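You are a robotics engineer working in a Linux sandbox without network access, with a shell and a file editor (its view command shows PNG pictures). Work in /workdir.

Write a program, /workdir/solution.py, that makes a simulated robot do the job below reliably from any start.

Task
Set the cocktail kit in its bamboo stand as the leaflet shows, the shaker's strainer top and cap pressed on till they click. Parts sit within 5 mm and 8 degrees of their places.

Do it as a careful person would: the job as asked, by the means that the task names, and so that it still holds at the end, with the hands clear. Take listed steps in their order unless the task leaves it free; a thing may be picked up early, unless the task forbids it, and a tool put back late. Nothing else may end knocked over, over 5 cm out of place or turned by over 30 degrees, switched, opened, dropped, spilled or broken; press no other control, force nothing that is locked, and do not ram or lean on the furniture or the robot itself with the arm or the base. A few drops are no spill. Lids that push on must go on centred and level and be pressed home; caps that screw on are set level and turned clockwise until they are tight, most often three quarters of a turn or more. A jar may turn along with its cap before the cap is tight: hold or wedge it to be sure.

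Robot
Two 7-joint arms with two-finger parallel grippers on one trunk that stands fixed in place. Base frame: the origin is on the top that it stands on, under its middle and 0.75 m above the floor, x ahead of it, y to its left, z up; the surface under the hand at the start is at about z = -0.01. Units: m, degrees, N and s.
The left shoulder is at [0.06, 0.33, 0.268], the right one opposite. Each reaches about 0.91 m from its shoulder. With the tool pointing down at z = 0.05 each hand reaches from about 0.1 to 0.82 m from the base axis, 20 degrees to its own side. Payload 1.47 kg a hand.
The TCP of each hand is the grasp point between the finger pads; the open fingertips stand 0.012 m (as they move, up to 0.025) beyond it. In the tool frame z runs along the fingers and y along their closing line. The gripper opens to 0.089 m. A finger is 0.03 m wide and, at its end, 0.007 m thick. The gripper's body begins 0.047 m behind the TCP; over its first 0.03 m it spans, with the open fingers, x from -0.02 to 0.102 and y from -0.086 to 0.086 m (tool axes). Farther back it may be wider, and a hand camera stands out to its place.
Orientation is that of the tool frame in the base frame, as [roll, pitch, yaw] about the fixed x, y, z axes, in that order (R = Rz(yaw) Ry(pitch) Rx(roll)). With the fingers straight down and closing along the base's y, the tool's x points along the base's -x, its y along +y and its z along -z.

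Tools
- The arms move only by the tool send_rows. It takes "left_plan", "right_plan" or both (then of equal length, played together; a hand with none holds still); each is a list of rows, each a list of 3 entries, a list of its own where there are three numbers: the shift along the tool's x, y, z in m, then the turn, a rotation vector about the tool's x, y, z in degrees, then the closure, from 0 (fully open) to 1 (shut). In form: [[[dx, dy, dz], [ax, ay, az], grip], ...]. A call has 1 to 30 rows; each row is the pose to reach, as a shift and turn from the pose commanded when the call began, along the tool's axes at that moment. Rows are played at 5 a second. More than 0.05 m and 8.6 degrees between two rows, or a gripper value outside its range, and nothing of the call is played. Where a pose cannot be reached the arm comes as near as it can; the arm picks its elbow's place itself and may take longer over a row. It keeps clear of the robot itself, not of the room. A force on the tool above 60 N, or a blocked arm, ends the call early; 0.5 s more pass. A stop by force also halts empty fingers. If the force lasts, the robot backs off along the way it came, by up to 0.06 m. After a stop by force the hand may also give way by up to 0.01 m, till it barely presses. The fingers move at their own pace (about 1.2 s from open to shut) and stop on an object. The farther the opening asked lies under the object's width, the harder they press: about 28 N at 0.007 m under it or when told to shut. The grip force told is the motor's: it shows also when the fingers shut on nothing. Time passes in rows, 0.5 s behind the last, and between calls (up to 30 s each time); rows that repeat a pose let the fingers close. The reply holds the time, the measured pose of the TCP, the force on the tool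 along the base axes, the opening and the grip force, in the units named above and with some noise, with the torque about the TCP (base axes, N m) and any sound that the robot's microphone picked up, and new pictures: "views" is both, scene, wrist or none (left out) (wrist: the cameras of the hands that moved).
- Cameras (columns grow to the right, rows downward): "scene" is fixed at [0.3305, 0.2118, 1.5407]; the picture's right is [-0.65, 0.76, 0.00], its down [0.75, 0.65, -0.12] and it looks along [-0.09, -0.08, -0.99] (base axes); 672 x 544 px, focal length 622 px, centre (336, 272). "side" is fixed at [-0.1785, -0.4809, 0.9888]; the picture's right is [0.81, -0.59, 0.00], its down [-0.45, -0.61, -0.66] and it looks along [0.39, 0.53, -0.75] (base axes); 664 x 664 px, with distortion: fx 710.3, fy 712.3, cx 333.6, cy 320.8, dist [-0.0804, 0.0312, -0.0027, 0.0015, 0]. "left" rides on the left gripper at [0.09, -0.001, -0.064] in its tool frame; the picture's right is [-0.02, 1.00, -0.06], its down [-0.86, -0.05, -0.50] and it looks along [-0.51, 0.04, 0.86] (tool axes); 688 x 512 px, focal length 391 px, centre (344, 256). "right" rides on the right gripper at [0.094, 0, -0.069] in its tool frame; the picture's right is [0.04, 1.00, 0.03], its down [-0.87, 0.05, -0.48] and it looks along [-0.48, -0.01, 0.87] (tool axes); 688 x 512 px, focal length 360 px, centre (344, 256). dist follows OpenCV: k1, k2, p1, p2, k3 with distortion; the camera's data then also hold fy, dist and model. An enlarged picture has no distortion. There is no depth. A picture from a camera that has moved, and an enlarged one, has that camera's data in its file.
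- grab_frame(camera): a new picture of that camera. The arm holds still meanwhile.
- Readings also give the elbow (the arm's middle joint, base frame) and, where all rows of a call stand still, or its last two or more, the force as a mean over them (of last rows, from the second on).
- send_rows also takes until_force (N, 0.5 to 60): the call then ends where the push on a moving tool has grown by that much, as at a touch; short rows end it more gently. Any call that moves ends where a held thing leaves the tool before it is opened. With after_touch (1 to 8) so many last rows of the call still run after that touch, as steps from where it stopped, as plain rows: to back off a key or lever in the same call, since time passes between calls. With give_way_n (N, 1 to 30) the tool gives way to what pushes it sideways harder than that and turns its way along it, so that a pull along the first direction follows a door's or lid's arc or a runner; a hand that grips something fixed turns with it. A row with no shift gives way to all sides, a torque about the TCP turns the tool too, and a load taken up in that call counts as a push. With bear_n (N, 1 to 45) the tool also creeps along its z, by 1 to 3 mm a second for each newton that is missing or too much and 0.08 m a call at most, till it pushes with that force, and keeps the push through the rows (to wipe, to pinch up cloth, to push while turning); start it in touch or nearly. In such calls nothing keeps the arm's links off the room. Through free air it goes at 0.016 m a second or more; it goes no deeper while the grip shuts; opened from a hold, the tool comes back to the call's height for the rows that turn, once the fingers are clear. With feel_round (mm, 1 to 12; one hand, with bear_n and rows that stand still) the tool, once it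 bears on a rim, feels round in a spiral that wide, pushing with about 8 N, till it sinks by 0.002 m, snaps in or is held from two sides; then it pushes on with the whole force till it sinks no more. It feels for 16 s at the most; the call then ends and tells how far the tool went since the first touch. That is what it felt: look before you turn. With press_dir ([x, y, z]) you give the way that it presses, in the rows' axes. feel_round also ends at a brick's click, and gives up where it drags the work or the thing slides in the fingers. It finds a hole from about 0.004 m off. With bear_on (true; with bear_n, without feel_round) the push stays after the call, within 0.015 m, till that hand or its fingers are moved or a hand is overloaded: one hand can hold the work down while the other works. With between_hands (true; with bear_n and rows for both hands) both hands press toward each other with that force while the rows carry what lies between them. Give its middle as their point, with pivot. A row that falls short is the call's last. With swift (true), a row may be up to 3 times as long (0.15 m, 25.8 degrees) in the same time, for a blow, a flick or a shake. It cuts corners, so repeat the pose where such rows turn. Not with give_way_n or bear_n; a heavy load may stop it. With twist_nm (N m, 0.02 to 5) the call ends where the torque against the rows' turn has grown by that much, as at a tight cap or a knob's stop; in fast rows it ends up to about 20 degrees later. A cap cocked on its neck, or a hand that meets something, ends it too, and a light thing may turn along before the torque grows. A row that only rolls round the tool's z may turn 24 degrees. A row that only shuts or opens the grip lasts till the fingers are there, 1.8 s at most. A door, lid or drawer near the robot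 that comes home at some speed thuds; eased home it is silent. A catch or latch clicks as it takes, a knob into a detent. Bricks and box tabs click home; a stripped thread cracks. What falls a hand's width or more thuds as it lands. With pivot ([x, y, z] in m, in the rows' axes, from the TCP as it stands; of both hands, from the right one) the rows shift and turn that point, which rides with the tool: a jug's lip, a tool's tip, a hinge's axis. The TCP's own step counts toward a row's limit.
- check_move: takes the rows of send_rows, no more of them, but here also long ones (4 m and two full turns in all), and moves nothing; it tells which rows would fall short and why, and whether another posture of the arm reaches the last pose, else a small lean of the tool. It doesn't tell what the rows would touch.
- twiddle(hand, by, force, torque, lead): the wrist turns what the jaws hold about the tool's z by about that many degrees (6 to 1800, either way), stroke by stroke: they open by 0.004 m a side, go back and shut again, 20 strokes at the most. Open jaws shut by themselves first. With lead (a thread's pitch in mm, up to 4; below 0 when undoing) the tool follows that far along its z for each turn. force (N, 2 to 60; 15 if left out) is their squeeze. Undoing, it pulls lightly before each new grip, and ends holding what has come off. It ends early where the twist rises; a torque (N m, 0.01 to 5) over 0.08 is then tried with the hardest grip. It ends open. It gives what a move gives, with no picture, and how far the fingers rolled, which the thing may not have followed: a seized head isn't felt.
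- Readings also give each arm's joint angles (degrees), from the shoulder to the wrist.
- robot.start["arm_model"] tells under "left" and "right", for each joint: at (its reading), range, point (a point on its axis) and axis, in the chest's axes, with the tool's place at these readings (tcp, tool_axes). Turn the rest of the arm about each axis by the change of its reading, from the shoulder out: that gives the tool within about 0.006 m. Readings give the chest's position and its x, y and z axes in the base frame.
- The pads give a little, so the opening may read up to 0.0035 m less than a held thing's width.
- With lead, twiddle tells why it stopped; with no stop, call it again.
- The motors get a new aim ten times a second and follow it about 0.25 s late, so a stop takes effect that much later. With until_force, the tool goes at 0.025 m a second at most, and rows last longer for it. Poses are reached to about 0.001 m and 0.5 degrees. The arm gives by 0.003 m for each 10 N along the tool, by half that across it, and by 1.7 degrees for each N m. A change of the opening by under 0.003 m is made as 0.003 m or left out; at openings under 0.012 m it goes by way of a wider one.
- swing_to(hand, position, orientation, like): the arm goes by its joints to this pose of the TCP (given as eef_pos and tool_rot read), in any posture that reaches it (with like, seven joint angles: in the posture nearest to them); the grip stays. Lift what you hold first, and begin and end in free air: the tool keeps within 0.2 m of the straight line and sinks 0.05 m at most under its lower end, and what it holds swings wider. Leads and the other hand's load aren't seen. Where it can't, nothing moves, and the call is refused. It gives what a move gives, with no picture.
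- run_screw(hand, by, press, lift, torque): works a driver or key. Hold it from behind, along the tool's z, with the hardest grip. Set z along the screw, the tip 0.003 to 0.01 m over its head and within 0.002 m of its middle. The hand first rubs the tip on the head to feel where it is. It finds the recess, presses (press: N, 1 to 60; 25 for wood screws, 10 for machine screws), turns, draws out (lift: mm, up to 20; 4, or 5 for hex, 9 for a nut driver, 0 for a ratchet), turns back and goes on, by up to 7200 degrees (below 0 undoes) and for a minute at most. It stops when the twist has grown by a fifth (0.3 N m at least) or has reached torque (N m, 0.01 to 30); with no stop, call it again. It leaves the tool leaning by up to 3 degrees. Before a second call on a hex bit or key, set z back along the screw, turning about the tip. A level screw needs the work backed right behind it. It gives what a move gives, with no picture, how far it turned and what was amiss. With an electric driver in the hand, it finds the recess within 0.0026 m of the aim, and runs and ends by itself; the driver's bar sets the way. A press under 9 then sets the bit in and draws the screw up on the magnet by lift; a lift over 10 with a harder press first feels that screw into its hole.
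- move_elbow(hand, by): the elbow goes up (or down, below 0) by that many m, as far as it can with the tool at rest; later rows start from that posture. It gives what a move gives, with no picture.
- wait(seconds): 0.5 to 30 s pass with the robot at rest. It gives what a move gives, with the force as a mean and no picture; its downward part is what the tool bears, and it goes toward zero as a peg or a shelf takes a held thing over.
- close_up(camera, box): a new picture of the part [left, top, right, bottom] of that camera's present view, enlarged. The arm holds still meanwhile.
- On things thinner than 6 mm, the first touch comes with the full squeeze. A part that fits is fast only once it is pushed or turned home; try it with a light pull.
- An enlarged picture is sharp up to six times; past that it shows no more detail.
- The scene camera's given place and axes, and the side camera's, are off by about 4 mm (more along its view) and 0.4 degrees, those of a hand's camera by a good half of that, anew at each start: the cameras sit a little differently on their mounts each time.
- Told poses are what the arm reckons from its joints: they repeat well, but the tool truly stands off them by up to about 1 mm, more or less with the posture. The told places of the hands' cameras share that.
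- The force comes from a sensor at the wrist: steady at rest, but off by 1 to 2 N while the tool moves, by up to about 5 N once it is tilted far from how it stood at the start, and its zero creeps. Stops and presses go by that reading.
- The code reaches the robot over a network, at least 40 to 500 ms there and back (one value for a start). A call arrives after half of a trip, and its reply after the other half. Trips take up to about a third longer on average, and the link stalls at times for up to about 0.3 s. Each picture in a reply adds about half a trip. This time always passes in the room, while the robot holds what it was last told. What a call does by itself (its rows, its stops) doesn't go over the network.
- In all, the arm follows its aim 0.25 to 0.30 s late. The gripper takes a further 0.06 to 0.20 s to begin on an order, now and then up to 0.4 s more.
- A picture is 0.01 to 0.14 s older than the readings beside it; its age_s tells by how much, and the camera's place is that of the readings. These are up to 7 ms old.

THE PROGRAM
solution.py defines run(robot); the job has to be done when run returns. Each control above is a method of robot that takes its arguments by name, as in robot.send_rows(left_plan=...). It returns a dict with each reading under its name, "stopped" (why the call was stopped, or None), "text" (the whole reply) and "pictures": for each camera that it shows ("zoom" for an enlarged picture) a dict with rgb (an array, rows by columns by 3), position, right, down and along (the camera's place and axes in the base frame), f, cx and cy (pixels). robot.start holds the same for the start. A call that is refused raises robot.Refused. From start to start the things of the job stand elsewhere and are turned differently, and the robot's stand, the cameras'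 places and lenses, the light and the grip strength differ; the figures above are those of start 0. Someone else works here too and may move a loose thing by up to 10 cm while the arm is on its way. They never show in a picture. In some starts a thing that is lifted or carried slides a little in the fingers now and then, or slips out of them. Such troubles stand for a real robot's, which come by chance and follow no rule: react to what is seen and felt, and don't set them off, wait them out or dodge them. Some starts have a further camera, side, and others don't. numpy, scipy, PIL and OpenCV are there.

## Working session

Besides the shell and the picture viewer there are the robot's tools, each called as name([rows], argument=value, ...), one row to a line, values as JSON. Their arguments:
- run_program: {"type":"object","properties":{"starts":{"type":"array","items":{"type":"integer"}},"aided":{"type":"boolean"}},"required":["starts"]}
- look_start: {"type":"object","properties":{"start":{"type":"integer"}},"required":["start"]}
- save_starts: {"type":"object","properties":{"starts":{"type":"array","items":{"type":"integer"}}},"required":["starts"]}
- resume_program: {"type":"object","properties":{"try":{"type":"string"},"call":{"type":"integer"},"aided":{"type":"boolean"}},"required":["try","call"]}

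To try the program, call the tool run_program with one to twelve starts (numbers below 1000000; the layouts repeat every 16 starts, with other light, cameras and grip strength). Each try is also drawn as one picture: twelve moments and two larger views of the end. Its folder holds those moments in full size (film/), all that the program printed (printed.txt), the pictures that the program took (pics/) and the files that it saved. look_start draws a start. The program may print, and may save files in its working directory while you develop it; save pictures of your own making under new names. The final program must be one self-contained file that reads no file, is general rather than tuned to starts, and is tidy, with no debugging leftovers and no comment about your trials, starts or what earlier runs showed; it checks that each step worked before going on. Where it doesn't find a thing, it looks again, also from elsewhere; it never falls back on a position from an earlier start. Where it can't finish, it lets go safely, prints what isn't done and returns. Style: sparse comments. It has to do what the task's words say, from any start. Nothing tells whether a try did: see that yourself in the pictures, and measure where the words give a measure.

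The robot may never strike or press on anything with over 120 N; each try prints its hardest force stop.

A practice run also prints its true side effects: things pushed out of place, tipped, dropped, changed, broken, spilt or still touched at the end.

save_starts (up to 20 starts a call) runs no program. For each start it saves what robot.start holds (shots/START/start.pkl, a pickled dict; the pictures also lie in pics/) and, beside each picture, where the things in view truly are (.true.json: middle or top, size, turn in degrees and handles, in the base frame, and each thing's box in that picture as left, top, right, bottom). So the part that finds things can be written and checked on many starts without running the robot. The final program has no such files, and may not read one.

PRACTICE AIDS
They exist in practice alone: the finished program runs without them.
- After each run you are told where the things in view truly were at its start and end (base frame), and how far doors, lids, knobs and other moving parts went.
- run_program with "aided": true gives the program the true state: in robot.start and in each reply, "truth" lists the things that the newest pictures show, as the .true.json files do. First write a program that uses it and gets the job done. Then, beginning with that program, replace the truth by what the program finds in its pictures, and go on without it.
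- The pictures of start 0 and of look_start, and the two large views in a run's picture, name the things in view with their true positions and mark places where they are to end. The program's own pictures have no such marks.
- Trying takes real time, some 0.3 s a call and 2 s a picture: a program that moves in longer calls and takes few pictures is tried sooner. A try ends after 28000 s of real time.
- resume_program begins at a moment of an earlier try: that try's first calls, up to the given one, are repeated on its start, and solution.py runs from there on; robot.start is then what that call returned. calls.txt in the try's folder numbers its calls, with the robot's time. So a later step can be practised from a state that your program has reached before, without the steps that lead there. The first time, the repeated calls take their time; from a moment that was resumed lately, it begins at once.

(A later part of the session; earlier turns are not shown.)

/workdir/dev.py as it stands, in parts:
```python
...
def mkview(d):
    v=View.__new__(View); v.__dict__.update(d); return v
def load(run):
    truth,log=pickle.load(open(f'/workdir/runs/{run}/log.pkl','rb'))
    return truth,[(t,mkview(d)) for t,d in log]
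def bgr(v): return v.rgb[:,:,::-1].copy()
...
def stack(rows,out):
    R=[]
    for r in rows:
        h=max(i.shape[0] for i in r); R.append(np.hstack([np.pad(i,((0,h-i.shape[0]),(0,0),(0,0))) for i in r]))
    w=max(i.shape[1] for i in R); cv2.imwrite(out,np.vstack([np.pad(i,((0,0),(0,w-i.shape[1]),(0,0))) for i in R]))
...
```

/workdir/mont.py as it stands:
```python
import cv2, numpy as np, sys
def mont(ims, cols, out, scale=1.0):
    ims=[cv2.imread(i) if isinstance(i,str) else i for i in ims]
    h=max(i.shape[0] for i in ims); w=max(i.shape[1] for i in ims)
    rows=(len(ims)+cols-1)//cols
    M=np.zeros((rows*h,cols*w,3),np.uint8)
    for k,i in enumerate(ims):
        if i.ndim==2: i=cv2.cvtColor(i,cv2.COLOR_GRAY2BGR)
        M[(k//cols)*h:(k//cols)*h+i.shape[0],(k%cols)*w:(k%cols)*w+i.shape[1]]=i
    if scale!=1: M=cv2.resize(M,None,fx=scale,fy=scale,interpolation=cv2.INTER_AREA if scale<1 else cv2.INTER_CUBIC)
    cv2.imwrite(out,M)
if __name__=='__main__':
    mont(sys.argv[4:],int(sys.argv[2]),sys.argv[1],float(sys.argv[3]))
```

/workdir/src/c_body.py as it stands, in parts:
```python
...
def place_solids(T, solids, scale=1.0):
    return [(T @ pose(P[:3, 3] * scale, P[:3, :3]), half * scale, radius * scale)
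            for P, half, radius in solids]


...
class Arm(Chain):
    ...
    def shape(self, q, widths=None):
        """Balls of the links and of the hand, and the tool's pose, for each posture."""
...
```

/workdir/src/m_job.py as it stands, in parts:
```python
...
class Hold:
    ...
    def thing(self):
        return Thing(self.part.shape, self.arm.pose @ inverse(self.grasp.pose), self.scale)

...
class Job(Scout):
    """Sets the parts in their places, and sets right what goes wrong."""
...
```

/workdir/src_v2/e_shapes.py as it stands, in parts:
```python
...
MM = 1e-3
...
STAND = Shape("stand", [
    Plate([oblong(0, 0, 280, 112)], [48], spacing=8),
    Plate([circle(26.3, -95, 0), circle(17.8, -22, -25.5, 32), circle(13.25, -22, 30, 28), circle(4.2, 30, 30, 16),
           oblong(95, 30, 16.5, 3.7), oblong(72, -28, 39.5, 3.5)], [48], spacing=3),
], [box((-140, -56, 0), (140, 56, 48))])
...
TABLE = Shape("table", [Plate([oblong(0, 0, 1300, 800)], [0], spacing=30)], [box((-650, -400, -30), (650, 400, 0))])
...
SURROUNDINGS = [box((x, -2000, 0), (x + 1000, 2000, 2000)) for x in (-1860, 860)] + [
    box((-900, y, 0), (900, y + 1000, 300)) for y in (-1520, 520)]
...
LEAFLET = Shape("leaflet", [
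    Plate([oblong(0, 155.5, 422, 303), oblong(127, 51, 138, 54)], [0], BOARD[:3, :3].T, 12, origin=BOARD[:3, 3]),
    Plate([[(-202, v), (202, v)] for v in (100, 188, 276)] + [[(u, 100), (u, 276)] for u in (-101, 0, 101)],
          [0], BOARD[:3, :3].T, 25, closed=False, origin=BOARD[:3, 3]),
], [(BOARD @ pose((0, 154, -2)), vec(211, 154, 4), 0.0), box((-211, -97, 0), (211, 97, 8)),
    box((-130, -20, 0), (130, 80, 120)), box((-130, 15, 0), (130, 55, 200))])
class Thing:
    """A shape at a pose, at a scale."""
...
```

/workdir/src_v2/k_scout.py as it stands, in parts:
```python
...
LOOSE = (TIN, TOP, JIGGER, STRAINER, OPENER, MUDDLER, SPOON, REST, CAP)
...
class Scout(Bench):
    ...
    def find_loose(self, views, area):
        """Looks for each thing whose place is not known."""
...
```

```bash
cd /workdir && cat src/m_job.py
```

```text
# ------------------------------------------------------------------ the job

HOVER = 0.008


class Hold:
    """A part in a hand."""

    def __init__(self, part, scale, arm, grasp):
        self.part, self.scale, self.arm, self.grasp = part, scale, arm, grasp
        self.depth = part.depth * scale
        self.pads = apply(inverse(grasp.pose), grasp.point)
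        self.way, self.spin, self.kept = None, None, []
        arm.load = grasp.load(self.thing)

    @property
    def thing(self):
        return Thing(self.part.shape, self.arm.pose @ inverse(self.grasp.pose), self.scale)

    def keep_views(self, views):
        """Keeps views of the part for the next fits, in which they ride with the hand."""
        self.kept = [(view, inverse(self.arm.pose) @ view.pose) for view in views]

    def refit(self, views, room, pushed=0.0):
        """Finds how the part now sits in the fingers; it may have been pushed that far up through them."""
        for view, relative in self.kept:
            view.pose = self.arm.pose @ relative
        views = views + [view for view, _ in self.kept]
        thing, pivot = self.thing, apply(self.arm.pose, self.pads)
        (x, y, z), axis = self.arm.pose[:3, :3].T, thing.pose[:3, 2]
        twists = [y * 2 * DEG, np.cross(y, axis) * 1.2 * DEG] + [axis * 2 * DEG] * (thing.shape in (STRAINER, OPENER))
        ways = freedom([x * 0.002, z * 0.002, y * MM], twists)

        def slid(slide, swivel):
            guess = moved(thing.at(shifted(thing.pose, axis * slide)), vec(0, 0, 0, *(y * swivel), 0), pivot)
            return Fit(guess, views, ways, pivot, room=room)

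        steady = Fit(thing, views, 0.35 * ways, pivot, room=room)
        steady.bonus = 0.04
        fit = best_fit([steady] + [slid(0.006 * k, 0) for k in range(-2, 2 + round(pushed / 0.006))])
        if not is_seen(fit):
            fit = best_fit([fit] + [slid(0.009 * k, a * DEG) for k in (-2, -1, 0) for a in range(-42, 43, 7)])
        fit = Fit(fit.thing, views, 0.5 * ways, pivot, 1, room)
        note("  in hand", fit.scores.values(), apply(inverse(thing.pose), fit.thing.point(self.grasp.point / self.scale)) * 1e3 - self.grasp.point * 1e3, gap(thing.pose, fit.thing.pose)[1] / DEG)  #DEV
        keep(self.part.name, views, fit.thing)  #DEV
        if fit.score < 0.4:
            return False
        self.grasp.pose = inverse(fit.thing.pose) @ self.arm.pose
        self.arm.load = self.grasp.load(thing)
        return True


class Job(Scout):
    """Sets the parts in their places, and sets right what goes wrong."""

    def __init__(self, robot):
        super().__init__(robot)
        self.hold = None

    def grip(self, arm, grasp):
        self.rig.set_opening(arm, max(grasp.width - 0.012, 0))
        note("  width", arm.width, grasp.width)  #DEV
        if not max(grasp.width - 0.0055, 0.0012) < arm.width < grasp.width + 0.003:
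            raise Failed("the fingers did not close on it")

    def confirm(self, shape, hand):
        """Measures a loose thing from close by."""
        thing, room = self.things[shape], self.room(shape)
        ways = on_table(0.002, 0, 0.5 * MM) if thing.is_round else on_table(0.002, DEG, 0.5 * MM)
        for camera in (hand, *self.rig.fixed):
            view = self.rig.look(camera, thing.corners(0.012))
            fit = Fit(thing, [view], ways, room=room)
            note("  before grasp", camera, fit.score, fit.share, (fit.thing.middle - thing.middle) * 1e3)  #DEV
            keep(shape.name, [view], fit.thing)  #DEV
            if fit.share > 0.25:
                if fit.score < 0.48:
                    raise Failed("it is not where it was")
                self.things[shape] = fit.thing
                break
        return self.things[shape]

    def take(self, part):
        shape, thing = part.shape, self.things[part.shape]
        way, taken = self.planner.transfer(part, thing, part.seated(self.things[part.base]),
                                           self.obstacles(), self.obstacles(shape))
        arm, grasp, relative = way.arm, way.grasp, inverse(thing.pose) @ way.pose
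        note("take", part.name, arm.hand, grasp, taken)  #DEV
        self.rig.set_opening(arm, grasp.opening)
        self.enter(way)
        thing = self.confirm(shape, arm.hand)
        self.rig.glide(arm, pick_track(thing.pose @ relative)[1])
        thing = self.confirm(shape, arm.hand)
        _, near, goal, _, lifted = pick_track(thing.pose @ relative)
        self.rig.glide(arm, near, backed(goal, -0.004 * grasp.scrapes), step=0.004, until_force=4 if grasp.scrapes else 6)
        if gap(arm.pose, goal)[0] > 0.004:
            raise Failed("the fingers met something")
        self.grip(arm, grasp)
        self.hold = Hold(part, thing.scale, arm, grasp)
        self.rig.snapped = False
        del self.things[shape]
        self.rig.glide(arm, backed(arm.aim, 0, 0.004), backed(arm.aim, 0, 0.012), lifted, step=0.015)
        if taken:
            self.hand_over(self.hold, taken)

    def hand_over(self, hold, taken):
        ways = None
        for _ in range(4):
            ways = ways or self.planner.handover(hold.arm, hold.grasp, taken, hold.thing, self.obstacles())
        if ways is None:
            raise Failed("found no place to hand it over")
        giver, taker = ways[0].arm, ways[1].arm
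        self.rig.set_opening(taker, taken.opening + 0.012)
        self.enter(ways[0])
        self.travel(taker, ways[1].postures[0])
        self.rig.wait(0.5)
        seen = hold.refit([self.rig.look(hand, hold.thing.corners(0.02)) for hand in HANDS], None)
        goal = hold.thing.pose @ taken.pose
        if not seen or ball_gap(place_balls(goal, taker.hand_balls(taken.widths)), giver.balls()) < 0.002:
            raise Failed("it has slid too far to be handed over")
        self.rig.glide(taker, backed(goal, 0.05))
        self.rig.glide(taker, goal, step=0.004, until_force=6)
        if gap(taker.pose, goal)[0] > 0.004:
            raise Failed("the fingers met something")
        self.grip(taker, taken)
        giver.load = NO_BALLS
        self.hold = Hold(hold.part, hold.scale, taker, taken)
        self.rig.set_opening(giver, hold.grasp.opening)
        self.steer(giver, backed(giver.aim, 0.12))

    def bring(self, hold):
        """Carries the part over its place, with the other hand's camera watching."""
        seated, way = hold.part.seated(self.things[hold.part.base]), None
        for _ in range(3):
            way = way or self.planner.place(hold.arm, hold.grasp, hold.part, seated, self.obstacles())
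        if way is None:
            raise Failed("found no way to its place")
        hold.way, hold.spin = way, inverse(seated.pose) @ way.pose @ inverse(hold.grasp.pose)
        hold.keep_views([])
        self.enter(way)
        self.watch_mouth(hold, way.pose @ hold.arm.mount)

    def watch_mouth(self, hold, camera):
        """Has the free hand look at the part's opening, across the given camera's line of sight."""
        mouth = self.mouth(hold.part)
        side = unit((camera[:3, 3] - mouth) * (1, 1, 0))
        marks = np.array([mouth + heading(a) * 0.012 + EZ * z for a in range(6) for z in (0.002, 0.02)])
        self.watch(self.mate(hold.arm), marks,
                   lambda d: 3 * (unit(d * (1, 1, 0)) @ side) ** 2 + d[2] + RANDOM.uniform(0, 0.3),
                   hold.arm.bulk(hold.way.postures[2:], NO_BALLS))

    def mouth(self, part):
        return part.above(self.things[part.base], 0)[:3, 3]

    def offset(self, hold):
        return hold.part.offset(hold.thing, self.things[hold.part.base])

    def tool_at(self, hold, height):
        """The tool's pose when the part's foot is at this height over its opening."""
        return hold.part.above(self.things[hold.part.base], height) @ hold.spin @ hold.grasp.pose

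    def look_at_mouth(self, hold, pushed=0.0):
        thing, mouth = hold.thing, self.mouth(hold.part)
        points = np.vstack([thing.corners(0.015), thing.corners() + EZ * pushed, mouth + 0.045 * CROSS])
        return self.look_at_stand(points, mouth, [thing])

    def measure(self, hold, pushed):
        """Measures the held part against its opening; tells whether it was seen."""
        part, views = hold.part, self.look_at_mouth(hold, pushed)
        if part.base is not STAND and not pushed:
            fit = Fit(self.things[part.base], views, on_table(1.5 * MM, 0, MM, 0.6 * DEG), self.mouth(part),
                      room=self.room(part.base, extra=[hold.thing]))
            note("  base", fit.scores.values(), fit.steps)  #DEV
            if fit.score > 0.4:
                self.things[part.base] = fit.thing
        return hold.refit(views, self.room(), pushed)

    def sink(self, hold):
        self.rig.glide(hold.arm, self.tool_at(hold, -hold.depth - 0.008), step=0.0025, until_force=5)
        note("  sunk", self.offset(hold) * 1e3 / hold.scale, hold.arm.force)  #DEV

    def insert(self, hold):
        """Lowers the part into its opening, and feels for that if the part meets the rim."""
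        arm = hold.arm
        hold.keep_views([])
        entry = [self.tool_at(hold, height) for height in (HOVER - MM, -0.006)]
        if self.offset(hold)[2] < -0.006 or not self.rig.glide(arm, *entry, step=MM, until_force=4)["stopped"]:
            self.sink(hold)
        height = self.offset(hold)[2]
        if height > -0.55 * hold.depth:
            note("  blocked", self.offset(hold) * 1e3)  #DEV
            self.rig.rows(arm, [arm.aim] * 3, bear_n=7, feel_round=3, press_dir=(-arm.aim[2, :3]).tolist())
            found = self.offset(hold)[2] < height - 0.002
            note("  felt", self.offset(hold) * 1e3, arm.force)  #DEV
            self.rig.glide(arm, backed(arm.aim, 0, 0.55 * MM * max(arm.force[2], 0)))
            arm.aim = arm.pose
            if found:
                self.sink(hold)

    def hover(self, hold):
        height = self.offset(hold)[2]
        heights = (max(height - 0.02, HOVER + 0.004), HOVER + 0.004, HOVER + MM, HOVER)
        self.rig.glide(hold.arm, backed(hold.arm.aim, 0, max(HOVER - height, 0)),
                       *(self.tool_at(hold, each) for each in heights), step=0.015)

    def lower(self, hold):
        """Looks and moves by turns till the part is seen deep in its opening; tells whether it is."""
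        arm, mate, planned, pushed = hold.arm, self.mate(hold.arm), hold.grasp.pose, 0.0
        for _ in range(12):
            if not self.measure(hold, pushed):
                return False
            *aside, height = self.offset(hold)
            lean = gap(arm.pose, self.tool_at(hold, height))[1]
            note("  at", vec(*aside, height) * 1e3, lean / DEG)  #DEV
            if height < -0.55 * hold.depth:
                return True
            if np.dot(gap(planned, hold.grasp.pose), (1, 0.06)) > 0.007:
                planned = hold.grasp.pose
                if not self.can_follow(arm, place_track(self.tool_at(hold, -hold.depth), hold.depth)[1:]):
                    return False
            if height < -0.0025 or not pushed and height < HOVER + 0.006 and norm(aside) < 0.002 and lean < 2 * DEG:
                self.insert(hold)
                pushed = hold.depth + 0.008
                continue
            self.hover(hold)
            if pushed:
                hold.keep_views([view for view in self.look_at_mouth(hold) if view.camera == mate.hand])
                self.watch_mouth(hold, self.rig.camera(mate.hand))
            pushed = 0.0
        return False

    def seat(self, hold):
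        for _ in range(3):
            try:
                self.bring(hold)
                if self.lower(hold):
                    break
                self.lift_out(hold)
            except Shifted:
                self.lift_out(hold)
                self.look_again(self.things[STAND].middle)
        else:
            raise Failed("it did not go in")
        self.things[hold.part.shape] = hold.thing
        self.let_go(hold.arm)
        self.check(hold.part)

    def lift_out(self, hold):
        self.steer(hold.arm, backed(hold.arm.aim, 0, np.clip(0.06 - self.offset(hold)[2], 0, 0.1)))

    def let_go(self, arm):
        """Opens the fingers, at first only a little so that a tall part can settle, and backs away."""
        arm.load, width = NO_BALLS, arm.width
        self.rig.set_opening(arm, width + 0.004)
        self.rig.set_opening(arm, width + SPARE)
        self.steer(arm, *place_track(arm.aim, 0)[-2:])

    def check(self, part):
        seated = part.seated(self.things[part.base])
        views = self.look_at_stand(seated.corners(0.03), seated.middle)
        fit = best_fit(self.fits_in_place(part, views))
        keep("check", views, fit.thing)  #DEV
        self.things[part.shape] = fit.thing
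        note("  check", fit.scores.values(), part.offset(fit.thing, self.things[part.base]) * 1e3 / seated.scale, between(fit.thing.pose[:3, 2], EZ) / DEG, tell(self, part))  #DEV
        if fit.score < 0.48 or not self.sits(part):
            raise Failed("it is not seen in its place")

    def press(self, part):
        """Presses a lid with the fingertips, harder step by step, till it clicks."""
        thing = self.things[part.shape]
        grasp = Grasp(Grip([part.shape.length / MM], 4, reach=18), 0, thing.scale, EX, 0, 1)
        way = self.planner.touch(grasp, spins(thing.pose, ROUND) @ grasp.pose, self.obstacles(part.shape))
        arm = way.arm
        self.rig.set_opening(arm, grasp.width)
        self.enter(way)
        self.rig.glide(arm, backed(way.pose, 0.03), backed(way.pose, 0.006))
        zero = arm.force
        self.rig.glide(arm, backed(way.pose, -0.002), step=0.0015)
        for _ in range(24):
            drift = arm.pose[:3, 3] - way.pose[:3, 3]
            if self.rig.snapped or norm(arm.force - zero) > 51 or norm(drift) > 0.008:
                break
            self.rig.glide(arm, shifted(arm.aim, -0.0025 * EZ - drift * (1, 1, 0)), step=MM)
        note("  pressed", drift * 1e3, arm.force - zero)  #DEV
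        self.rig.glide(arm, way.pose, backed(way.pose, 0.07), step=0.012)
        if not self.rig.snapped:
            raise Failed("it did not click")

    def square(self, part):
        """Turns the spoon's bowl square to the stand by pinching its faces."""
        seated = part.seated(self.things[STAND])
        grasp = Grasp(Grip([193], 5.5, offset=2), 0, seated.scale, EX, 0, 1)
        grasp.widths.append(0.04)
        way = self.planner.touch(grasp, seated.pose @ spins(grasp.pose, 2), self.obstacles(part.shape))
        self.rig.set_opening(way.arm, grasp.widths[-1])
        self.enter(way)
        self.rig.glide(way.arm, backed(way.pose, 0.05))
        if self.rig.glide(way.arm, way.pose, step=0.005, until_force=5)["stopped"]:
            raise Failed("the fingers met something")
        self.grip(way.arm, grasp)
        self.let_go(way.arm)
        self.check(part)

    def put_down(self, hold):
        self.lift_out(hold)
        way = self.planner.lay(hold.arm, hold.grasp, hold.thing, self.things[TABLE], self.obstacles())
        self.enter(way)
        self.rig.glide(hold.arm, backed(way.pose, 0, 0.03))
        self.rig.glide(hold.arm, backed(way.pose, 0, -0.01), step=0.003, until_force=4)
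        self.let_go(hold.arm)

    def free_hands(self):
        """Sets down what is held and takes the hands clear; gives where the part last was, if it was in a hand."""
        hold, self.hold = self.hold, None
        last = hold and hold.thing.middle
        for arm in sorted(self.arms.values(), key=lambda arm: len(arm.load)):
            for _ in range(3):
                try:
                    if len(arm.load):
                        self.put_down(hold)
                        last = hold.thing.middle
                    elif arm.gaps(arm.q, self.obstacles(), self.mate(arm).bulk())[0, [0, 3]].min() < 0.025:
                        self.let_go(arm)
                    break
                except Failed:
                    last = hold and hold.thing.middle
        self.rig.wait(2)
        return last

    def install(self, part):
        """Sets one part; tells whether it is done."""
        near = None
        for _ in range(6):
            try:
                if part.shape not in self.things:
                    self.refind(part.shape, near)
                if not self.sits(part):
                    self.take(part)
                    self.seat(self.hold)
                self.hold = None
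                if part.base is not STAND and not self.rig.snapped:
                    self.press(part)
                if part.shape is SPOON:
                    self.square(part)
                return True
            except Failed as trouble:
                note("TROUBLE", part.name, trouble)  #DEV
                print(f"The {part.name}: {trouble}.")
                near = self.free_hands()
                if part.shape in self.things:
                    near = self.things.pop(part.shape).middle
        return False

    def inspect(self):
        """The parts that a last look finds out of their places."""
        stand = self.things[STAND]
        points = np.vstack([stand.corners(), stand.corners() + 0.18 * EZ])
        views = self.look_round(stand.middle + 0.05 * CROSS + 0.12 * EZ, points, (0.38,))
        self.review(views)
        for part in filter(self.sits, PARTS):
            fit = best_fit(self.fits_in_place(part, views, DOUBT))
            note("inspect", part.name, fit.score, fit.share, part.offset(fit.thing, self.things[part.base]) * 1e3, tell(self, part))  #DEV
            if fit.share > 0.3 and fit.score < 0.4:
                del self.things[part.shape]
        return [part for part in PARTS if not self.sits(part)]


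def run(robot):
    job, undone = Job(robot), list(PARTS)
    try:
        job.survey()
        for _ in range(2):
            for part in list(undone):
                if PART_OF.get(part.base) not in undone and job.install(part):
                    undone.remove(part)
            astray = job.inspect()
            undone = [part for part in PARTS if part in undone or part in astray]
            if not undone:
                break
    except Failed as trouble:
        print(f"Stopped: {trouble}.")
        job.free_hands()
    print("Not done: " + ", ".join(part.name for part in undone) if undone else "The kit is set.")
```

```bash
cd /workdir && cat dev.py rec.py exp/devhooks.py exp/e5.py exp/grab.py build.py sumr.sh nt.sh; ls exp runs
```

```text
import sys,glob,pickle,json,time
sys.path.insert(0,'/workdir')
import numpy as np, cv2
from mont import mont
np.set_printoptions(precision=4,suppress=True,linewidth=200)
for _f in sorted(glob.glob('/workdir/src/*.py')): exec(compile(open(_f).read(),_f,'exec'))
def mkview(d):
    v=View.__new__(View); v.__dict__.update(d); return v
def load(run):
    truth,log=pickle.load(open(f'/workdir/runs/{run}/log.pkl','rb'))
    return truth,[(t,mkview(d)) for t,d in log]
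def bgr(v): return v.rgb[:,:,::-1].copy()
def label(im,t): cv2.putText(im,str(t),(5,22),0,0.7,(0,255,255),2); return im
def rect(v,O,U,V,ur,vr,s,ppm=5,grid=10,gain=1.0):
    u=np.arange(ur[0],ur[1],1/ppm); w=np.arange(vr[1],vr[0],-1/ppm)
    P=np.array(O)+(u[None,:,None]*np.array(U)+w[:,None,None]*np.array(V))*1e-3*s
    px=v.project(P).astype(np.float32)
    im=cv2.remap(bgr(v),px[...,0],px[...,1],cv2.INTER_CUBIC)
    im=np.clip(im*float(gain),0,255).astype(np.uint8)
    if grid:
        for a in range(-500,500,grid):
            for b in range(-500,500,grid):
                if ur[0]<=a<=ur[1] and vr[0]<=b<=vr[1]: cv2.drawMarker(im,(int((a-ur[0])*ppm),int((vr[1]-b)*ppm)),(0,255,0),cv2.MARKER_CROSS,5 if a and b else 11)
            cv2.putText(im,str(a),(int((a-ur[0])*ppm)-10,10),0,0.35,(0,255,255)); cv2.putText(im,str(a),(0,int((vr[1]-a)*ppm)+3),0,0.35,(0,255,255))
    return im
def stack(rows,out):
    R=[]
    for r in rows:
        h=max(i.shape[0] for i in r); R.append(np.hstack([np.pad(i,((0,h-i.shape[0]),(0,0),(0,0))) for i in r]))
    w=max(i.shape[1] for i in R); cv2.imwrite(out,np.vstack([np.pad(i,((0,0),(0,w-i.shape[1]),(0,0))) for i in R]))
NAMES={'bamboo stand':STAND,'shaker tin':TIN,'strainer top':TOP,'shaker cap':CAP,'copper jigger':JIGGER,'muddler':MUDDLER,'bar spoon':SPOON,'cocktail strainer':STRAINER,'flat bottle opener':OPENER}
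for _n,_k in (('tool rest','REST'),('leaflet','LEAFLET')):
    if _k in globals(): NAMES[_n]=globals()[_k]
def true_thing(truth,n):
    t=truth[n]; s=truth['bamboo stand']['size'][0]/0.28 if n!='leaflet' else t['size'][0]/0.42; sh=NAMES[n]
    R=turn(EZ*t['yaw']*DEG)
    if t['tilt']>45: R=R@turn(EZ*math.pi)@turn(EX*-math.pi/2)@turn(EX*0) ; R=turn(EZ*math.pi)@R
    return Thing(sh,pose(np.array(t['centre'])-R@sh.middle*s,R),s)
def draw(v,things,im=None,col=(0,255,0)):
    im=bgr(v) if im is None else im
    for th in things:
        P,_=th.edges(v.eye); sh=v.shows(P)
        for p,k in zip(v.project(P),sh):
            if abs(p).max()<5000: cv2.circle(im,(int(round(p[0]*8)),int(round(p[1]*8))),7,col if k else (0,0,255),-1,cv2.LINE_AA,3)
    return im
def crop(v,th,im,size=330,m=0.008):
    p=v.project(th.corners(m)); lo=np.clip(p.min(0),0,v.size-2).astype(int); hi=np.clip(p.max(0),lo+2,v.size).astype(int)
    c=im[lo[1]:hi[1],lo[0]:hi[0]]; k=size/max(c.shape[:2])
    return cv2.resize(c,(max(1,int(c.shape[1]*k)),max(1,int(c.shape[0]*k))),interpolation=cv2.INTER_AREA if k<1 else cv2.INTER_CUBIC)
def note(*a): print(*a)
def loadcal(run):
    truth,L=load(run); SP,s,F,P=pickle.load(open(f'runs/{run}/cal.pkl','rb'))
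    for t,v in L: v.pose=v.told@F.get(v.camera,np.eye(4))
    return truth,L,Thing(STAND,SP,s),{n:Thing(NAMES[n],p,s) for n,p in P.items()}
def survey(n): return load(('010' if n<28 else '011')+f'_start{n}')
def keep(*a): pass
import pickle,glob,cv2,numpy as np
def calls(run):
    out=[]; f=open(f'/workdir/runs/{run}/rec.pkl','rb')
    while True:
        try: out.append(pickle.load(f))
        except Exception: break
    files=sorted(glob.glob(f'/workdir/runs/{run}/pics/*.png'),key=lambda p:int(p.split('/')[-1].split('_')[0]))
    later=iter([p for p in files if '/000_' not in p])
    for n,k,r in out:
        if isinstance(r,dict):
            for c,p in r['pictures'].items(): p['file']=f'/workdir/runs/{run}/pics/000_{c}.png' if n=='start' else next(later,None)
    return out
def fill(r):
    r=dict(r); r['pictures']={c:dict(p,rgb=cv2.imread(p['file'])[:,:,::-1].copy()) for c,p in r['pictures'].items()}
    return r
class End(BaseException): pass
class Replay:
    class Refused(Exception): pass
    def __init__(s,run,upto=10**9):
        s.c=calls(run); s.i=0; s.start=fill(s.c[0][2]); s.upto=min(upto,len(s.c)-1)
    def __getattr__(s,n):
        def f(**k):
            s.i+=1
            if s.i>s.upto: raise End('end')
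            m,_,r=s.c[s.i]
            if m!=n and not {m,n}<={'close_up','grab_frame'}: raise End(f'diverged at {s.i}: {n} vs {m}')
            if isinstance(r,str): raise s.Refused(r)
            return fill(r)
        return f
import time, pickle, traceback, os
np.set_printoptions(precision=2,suppress=True,linewidth=200)
_LOG=[None,0,0.0,0]
def _fmt(a):
    if isinstance(a,float): return '%.4g'%a
    if type(a).__name__=='dict_values': return str(np.array(list(a)))
    if isinstance(a,Grasp):
        c=apply(inverse(a.pose),a.point)
        return 'h%d w%.1f a%d%s pad(%d,%d)'%(a.point[2]*1e3+.5,a.width*1e3,between(a.pose[:3,2],-EZ)/DEG+.5,'+' if a.pose[2,0]<=1e-6 else '-',c[0]*1e3,(fingertip(a.width)-c[2])*1e3)
    return str(a)
def note(*a):
    if _LOG[0] is None: _LOG[0]=open('notes.txt','w',buffering=1)
    _LOG[0].write('[%d %.0f] '%(_LOG[1],_LOG[2])+' '.join(map(_fmt,a))+'\n')
def keep(tag,views,*things):
    ims=[]
    for v in views:
        if v is None: continue
        im=v.rgb[:,:,::-1].copy()
        for th in things:
            P,_=th.edges(v.eye)
            for p,k in zip(v.project(P),v.shows(P)):
                if abs(p).max()<5000: cv2.circle(im,(int(round(p[0]*8)),int(round(p[1]*8))),8,(0,255,0) if k else (0,0,255),-1,cv2.LINE_AA,3)
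        ims.append(im)
    if ims:
        h=max(i.shape[0] for i in ims); _LOG[3]+=1
        cv2.imwrite('k%03d_%03d_%s.jpg'%(_LOG[1],_LOG[3],tag.split()[-1]),np.hstack([np.pad(i,((0,h-i.shape[0]),(0,0),(0,0))) for i in ims]))
class Recorder:
    def __init__(s,robot):
        s.r=robot; s.start=robot.start; s.Refused=robot.Refused; s.f=open('rec.pkl','wb'); s.truth={}
        s.dump('start',{},robot.start)
    def dump(s,n,k,r):
        if isinstance(r,dict):
            for t in r.get('truth') or []: s.truth[t['name']]=t
            r=dict(r); r['pictures']={c:{a:b for a,b in p.items() if a!='rgb'} for c,p in (r.get('pictures') or {}).items()}
        pickle.dump((n,k,r),s.f); s.f.flush()
    def __getattr__(s,n):
        def f(**k):
            _LOG[1]+=1
            try: r=getattr(s.r,n)(**k)
            except s.Refused as e: s.dump(n,k,str(e)); raise
            _LOG[2]=r.get('clock',_LOG[2]); s.dump(n,k,r)
            extra=[l for l in r['text'].splitlines() if not l.startswith(('clock','left','right','chest','stopped'))]
            if r.get('stopped') or (extra and not r.get('pictures')): note('    !',n,(r.get('stopped') or '')[:110],' | '.join(extra)[:400])
            return r
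        return f
NAMES={'bamboo stand':STAND,'shaker tin':TIN,'strainer top':TOP,'shaker cap':CAP,'copper jigger':JIGGER,'muddler':MUDDLER,'bar spoon':SPOON,'cocktail strainer':STRAINER,'flat bottle opener':OPENER,'tool rest':REST,'leaflet':LEAFLET}
def true_thing(truth,n):
    t=truth[n]; s=truth['bamboo stand']['size'][0]/0.28 if n!='leaflet' else t['size'][0]/0.42; sh=NAMES[n]
    R=turn(EZ*t['yaw']*DEG)
    if t['tilt']>45: R=R@turn(EX*-math.pi/2)
    return Thing(sh,pose(np.array(t['centre'])-R@sh.middle*s,R),s)
def tell(job,part):
    tr=job.rig.robot.truth; n=[k for k in NAMES if NAMES[k] is part.shape][0]
    if n not in tr: return ''
    s=tr['bamboo stand']; t=tr[n]; k=s['size'][0]/0.28
    return 'TRUE %s yaw %d tilt %d'%(apply(inverse(upright(s['centre'],s['yaw']*DEG)),t['centre'])*1e3/k,wrap((t['yaw']-s['yaw'])*DEG)/DEG,t['tilt'])
_run=run
def run(robot):
    try: _run(Recorder(robot))
    except Exception: note(traceback.format_exc()); raise
"""grab.py run call: replays a run with its own code and pickles the inputs of find_loose at that call"""
import sys,pickle,os
from rec import *
run,upto=sys.argv[1],int(sys.argv[2])
G={'__name__':'sol'}; os.makedirs('/tmp/rp',exist_ok=True); os.chdir('/tmp/rp')
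exec(compile(open(f'/workdir/runs/{run}/solution.py').read(),'sol','exec'),G)
G['keep']=lambda *a:None
R=Replay(run,upto); old=G['Scout'].find_loose
def fl(self,views,area):
    if R.i==upto:
        d=dict(views=[{k:v for k,v in w.__dict__.items() if k not in('cache','free','edgels')} for w in views],area=area,floor=self.floor,things={s.name:(t.pose,t.scale) for s,t in self.things.items()},truth={},start=R.start)
        os.makedirs('/workdir/cases',exist_ok=True); pickle.dump(d,open(f'/workdir/cases/{run}_{upto}.pkl','wb')); print('saved'); raise End('done')
    return old(self,views,area)
G['Scout'].find_loose=fl
try: G['run'](R)
except End as e: print(e)
#!/usr/bin/env python3
"""build.py [dev|final] [extra files...]: concatenates src into solution.py"""
import sys,glob,re
mode=sys.argv[1] if len(sys.argv)>1 else 'dev'
text=''.join(open(f).read() for f in sorted(glob.glob('/workdir/src/*.py')))
if mode=='final':
    text=''.join(l for l in text.splitlines(True) if '#DEV' not in l)
else:
    text+='\n\n'+open('/workdir/exp/devhooks.py').read()
    for f in sys.argv[2:]: text+='\n\n'+open(f).read()
open('/workdir/solution.py','w').write(text)
compile(text,'solution.py','exec'); print(len(text.splitlines()),'lines')
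#!/bin/bash
# brief digest of runs: sumr.sh 015
for d in runs/$1_*; do echo "== $d"; grep -E "TROUBLE|blocked|felt|handover|lost|Traceback|Error|thud" $d/notes.txt | cut -c1-170; echo "refused $(grep -c refused $d/notes.txt)"; awk '/in hand/{s=$0; gsub(/[][]/," ",s); n=split(s,a," "); if (a[n]>3.5|| a[n-1]^2+a[n-2]^2+a[n-3]^2>9) print}' $d/notes.txt; done
#!/bin/bash
# nt.sh run from to
awk -v a=$2 -v b=$3 '{n=substr($1,2)+0; if(n>=a&&n<=b) print}' runs/$1/notes.txt | cut -c1-${4:-190}
exp:
cl.py
devhooks.py
e1.py
e2.py
e3.py
e4.py
e5.py
e6.py
grab.py
lib.py
lib2.py
t1.py
t10.py
t11.py
t12.py
t13.py
t14.py
t15.py
t2.py
t3.py
t4.py
t5.py
t6.py
t7.py
t8.py
t9.py

runs:
002_start5
004_start2
005_start0
005_start14
005_start2
006_start6
007_start4
007_start5
007_start6
008_start13
008_start15
008_start4
008_start5
009_start13
009_start15
009_start4
009_start5
010_start16
010_start17
010_start18
010_start19
010_start20
010_start21
010_start22
010_start23
010_start24
010_start25
010_start26
010_start27
011_start28
011_start29
011_start30
011_start31
012_start100
012_start101
012_start102
012_start103
013_start102
014_start102
015_start104
015_start105
015_start106
015_start107
015_start108
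015_start109
```

View /workdir/start0/pics/000_side.png

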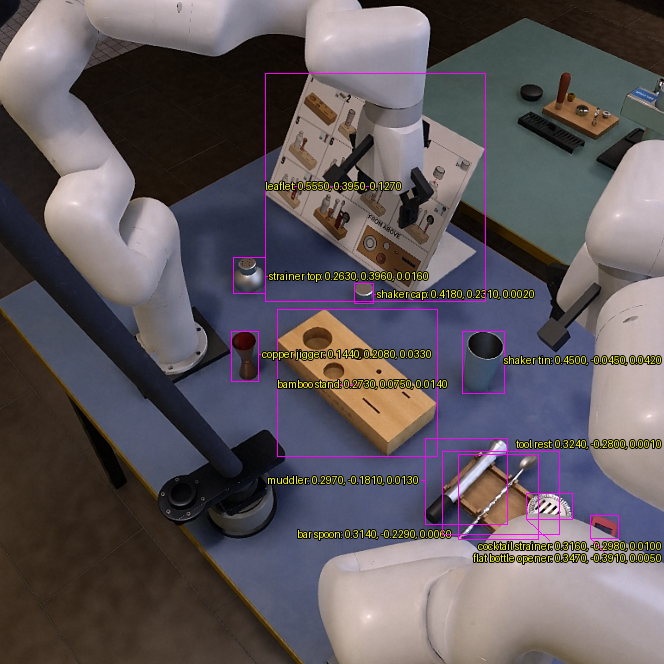

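```bash
cd /workdir && cat >> dev.py <<'EOF'
class _FakeRobot:
    class Refused(Exception): pass
    def __init__(s,start): s.start=start
def case(name):
    d=pickle.load(open(f'/workdir/cases/{name}.pkl','rb'))
    job=Job(_FakeRobot(d['start']))
    by={s.name:s for s in (STAND,TABLE,LEAFLET,*LOOSE)}
    job.things={by[n]:Thing(by[n],p,s) for n,(p,s) in d['things'].items()}; job.floor=d['floor']
    job.unknown=place_solids(job.things[TABLE].pose, SURROUNDINGS, MM)
    return job,[mkview(v) for v in d['views']],d
EOF
cat > /tmp/a.py <<'EOF'
from dev import *
import dev
for n in ('015_start104_106','015_start107_271'):
    job,views,d=case(n)
    print(n,[s.name for s in LOOSE if s not in job.things],[(v.camera,v.size,round(v.f)) for v in views])
    ad=job.adopt
    def adopt(fits):
        for f in sorted(fits,key=lambda f:-f.score)[:6]: print('   ',f.thing.shape.name,round(f.score,2),round(f.share,2),len(f.scores),f.thing.middle)
        ad(fits)
    job.adopt=adopt
    t=time.time(); job.find_loose(views,d['area']); print(time.time()-t)
    stack([[bgr(v) for v in views[:3]],[bgr(v) for v in views[3:]]],f'v/{n}.png')
EOF
./py /tmp/a.py
```

```text
015_start104_106 ['strainer top'] [('left', array([688., 512.]), 486), ('left', array([688., 512.]), 565), ('right', array([688., 512.]), 502), ('right', array([688., 512.]), 509), ('scene', array([672., 544.]), 1788), ('side', array([664., 664.]), 2323)]
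    strainer top 0.93 0.14 1 [ 0.2316 -0.1353  0.1338]
    strainer top 0.77 1.0 4 [0.1221 0.0903 0.0164]
    strainer top 0.34 0.7 4 [0.0106 0.2987 0.0166]
    strainer top 0.33 0.69 4 [0.091  0.2864 0.0166]
    strainer top 0.3 1.0 4 [0.1233 0.0869 0.0144]
    strainer top 0.29 0.98 4 [0.1084 0.2784 0.0154]
found ['strainer top 0.93+0.00 [ 232. -135.  134.] [0. 1.]', 'strainer top 0.77+0.04 [122.  90.  16.] [0. 1.]']
1.5765178203582764
015_start107_271 ['jigger'] [('left', array([688., 512.]), 613), ('left', array([688., 512.]), 601), ('right', array([688., 512.]), 455), ('right', array([688., 512.]), 586), ('scene', array([672., 544.]), 1420), ('side', array([664., 664.]), 1341)]
    jigger 0.54 0.88 1 [ 0.269  -0.2059  0.0401]
    jigger 0.41 0.99 3 [ 0.2295 -0.2312  0.0132]
    jigger 0.39 0.9 4 [0.4068 0.0253 0.015 ]
    jigger 0.34 0.81 4 [0.4135 0.0746 0.0146]
    jigger 0.32 0.81 2 [ 0.3042 -0.2268  0.0408]
    jigger 0.31 0.88 2 [ 0.1552 -0.2122  0.0395]
found ['jigger 0.54+0.04 [ 269. -206.   40.] [0. 1.]', 'jigger 0.41+0.00 [ 229. -231.   13.] [-1.  0.]']
1.8859195709228516
```

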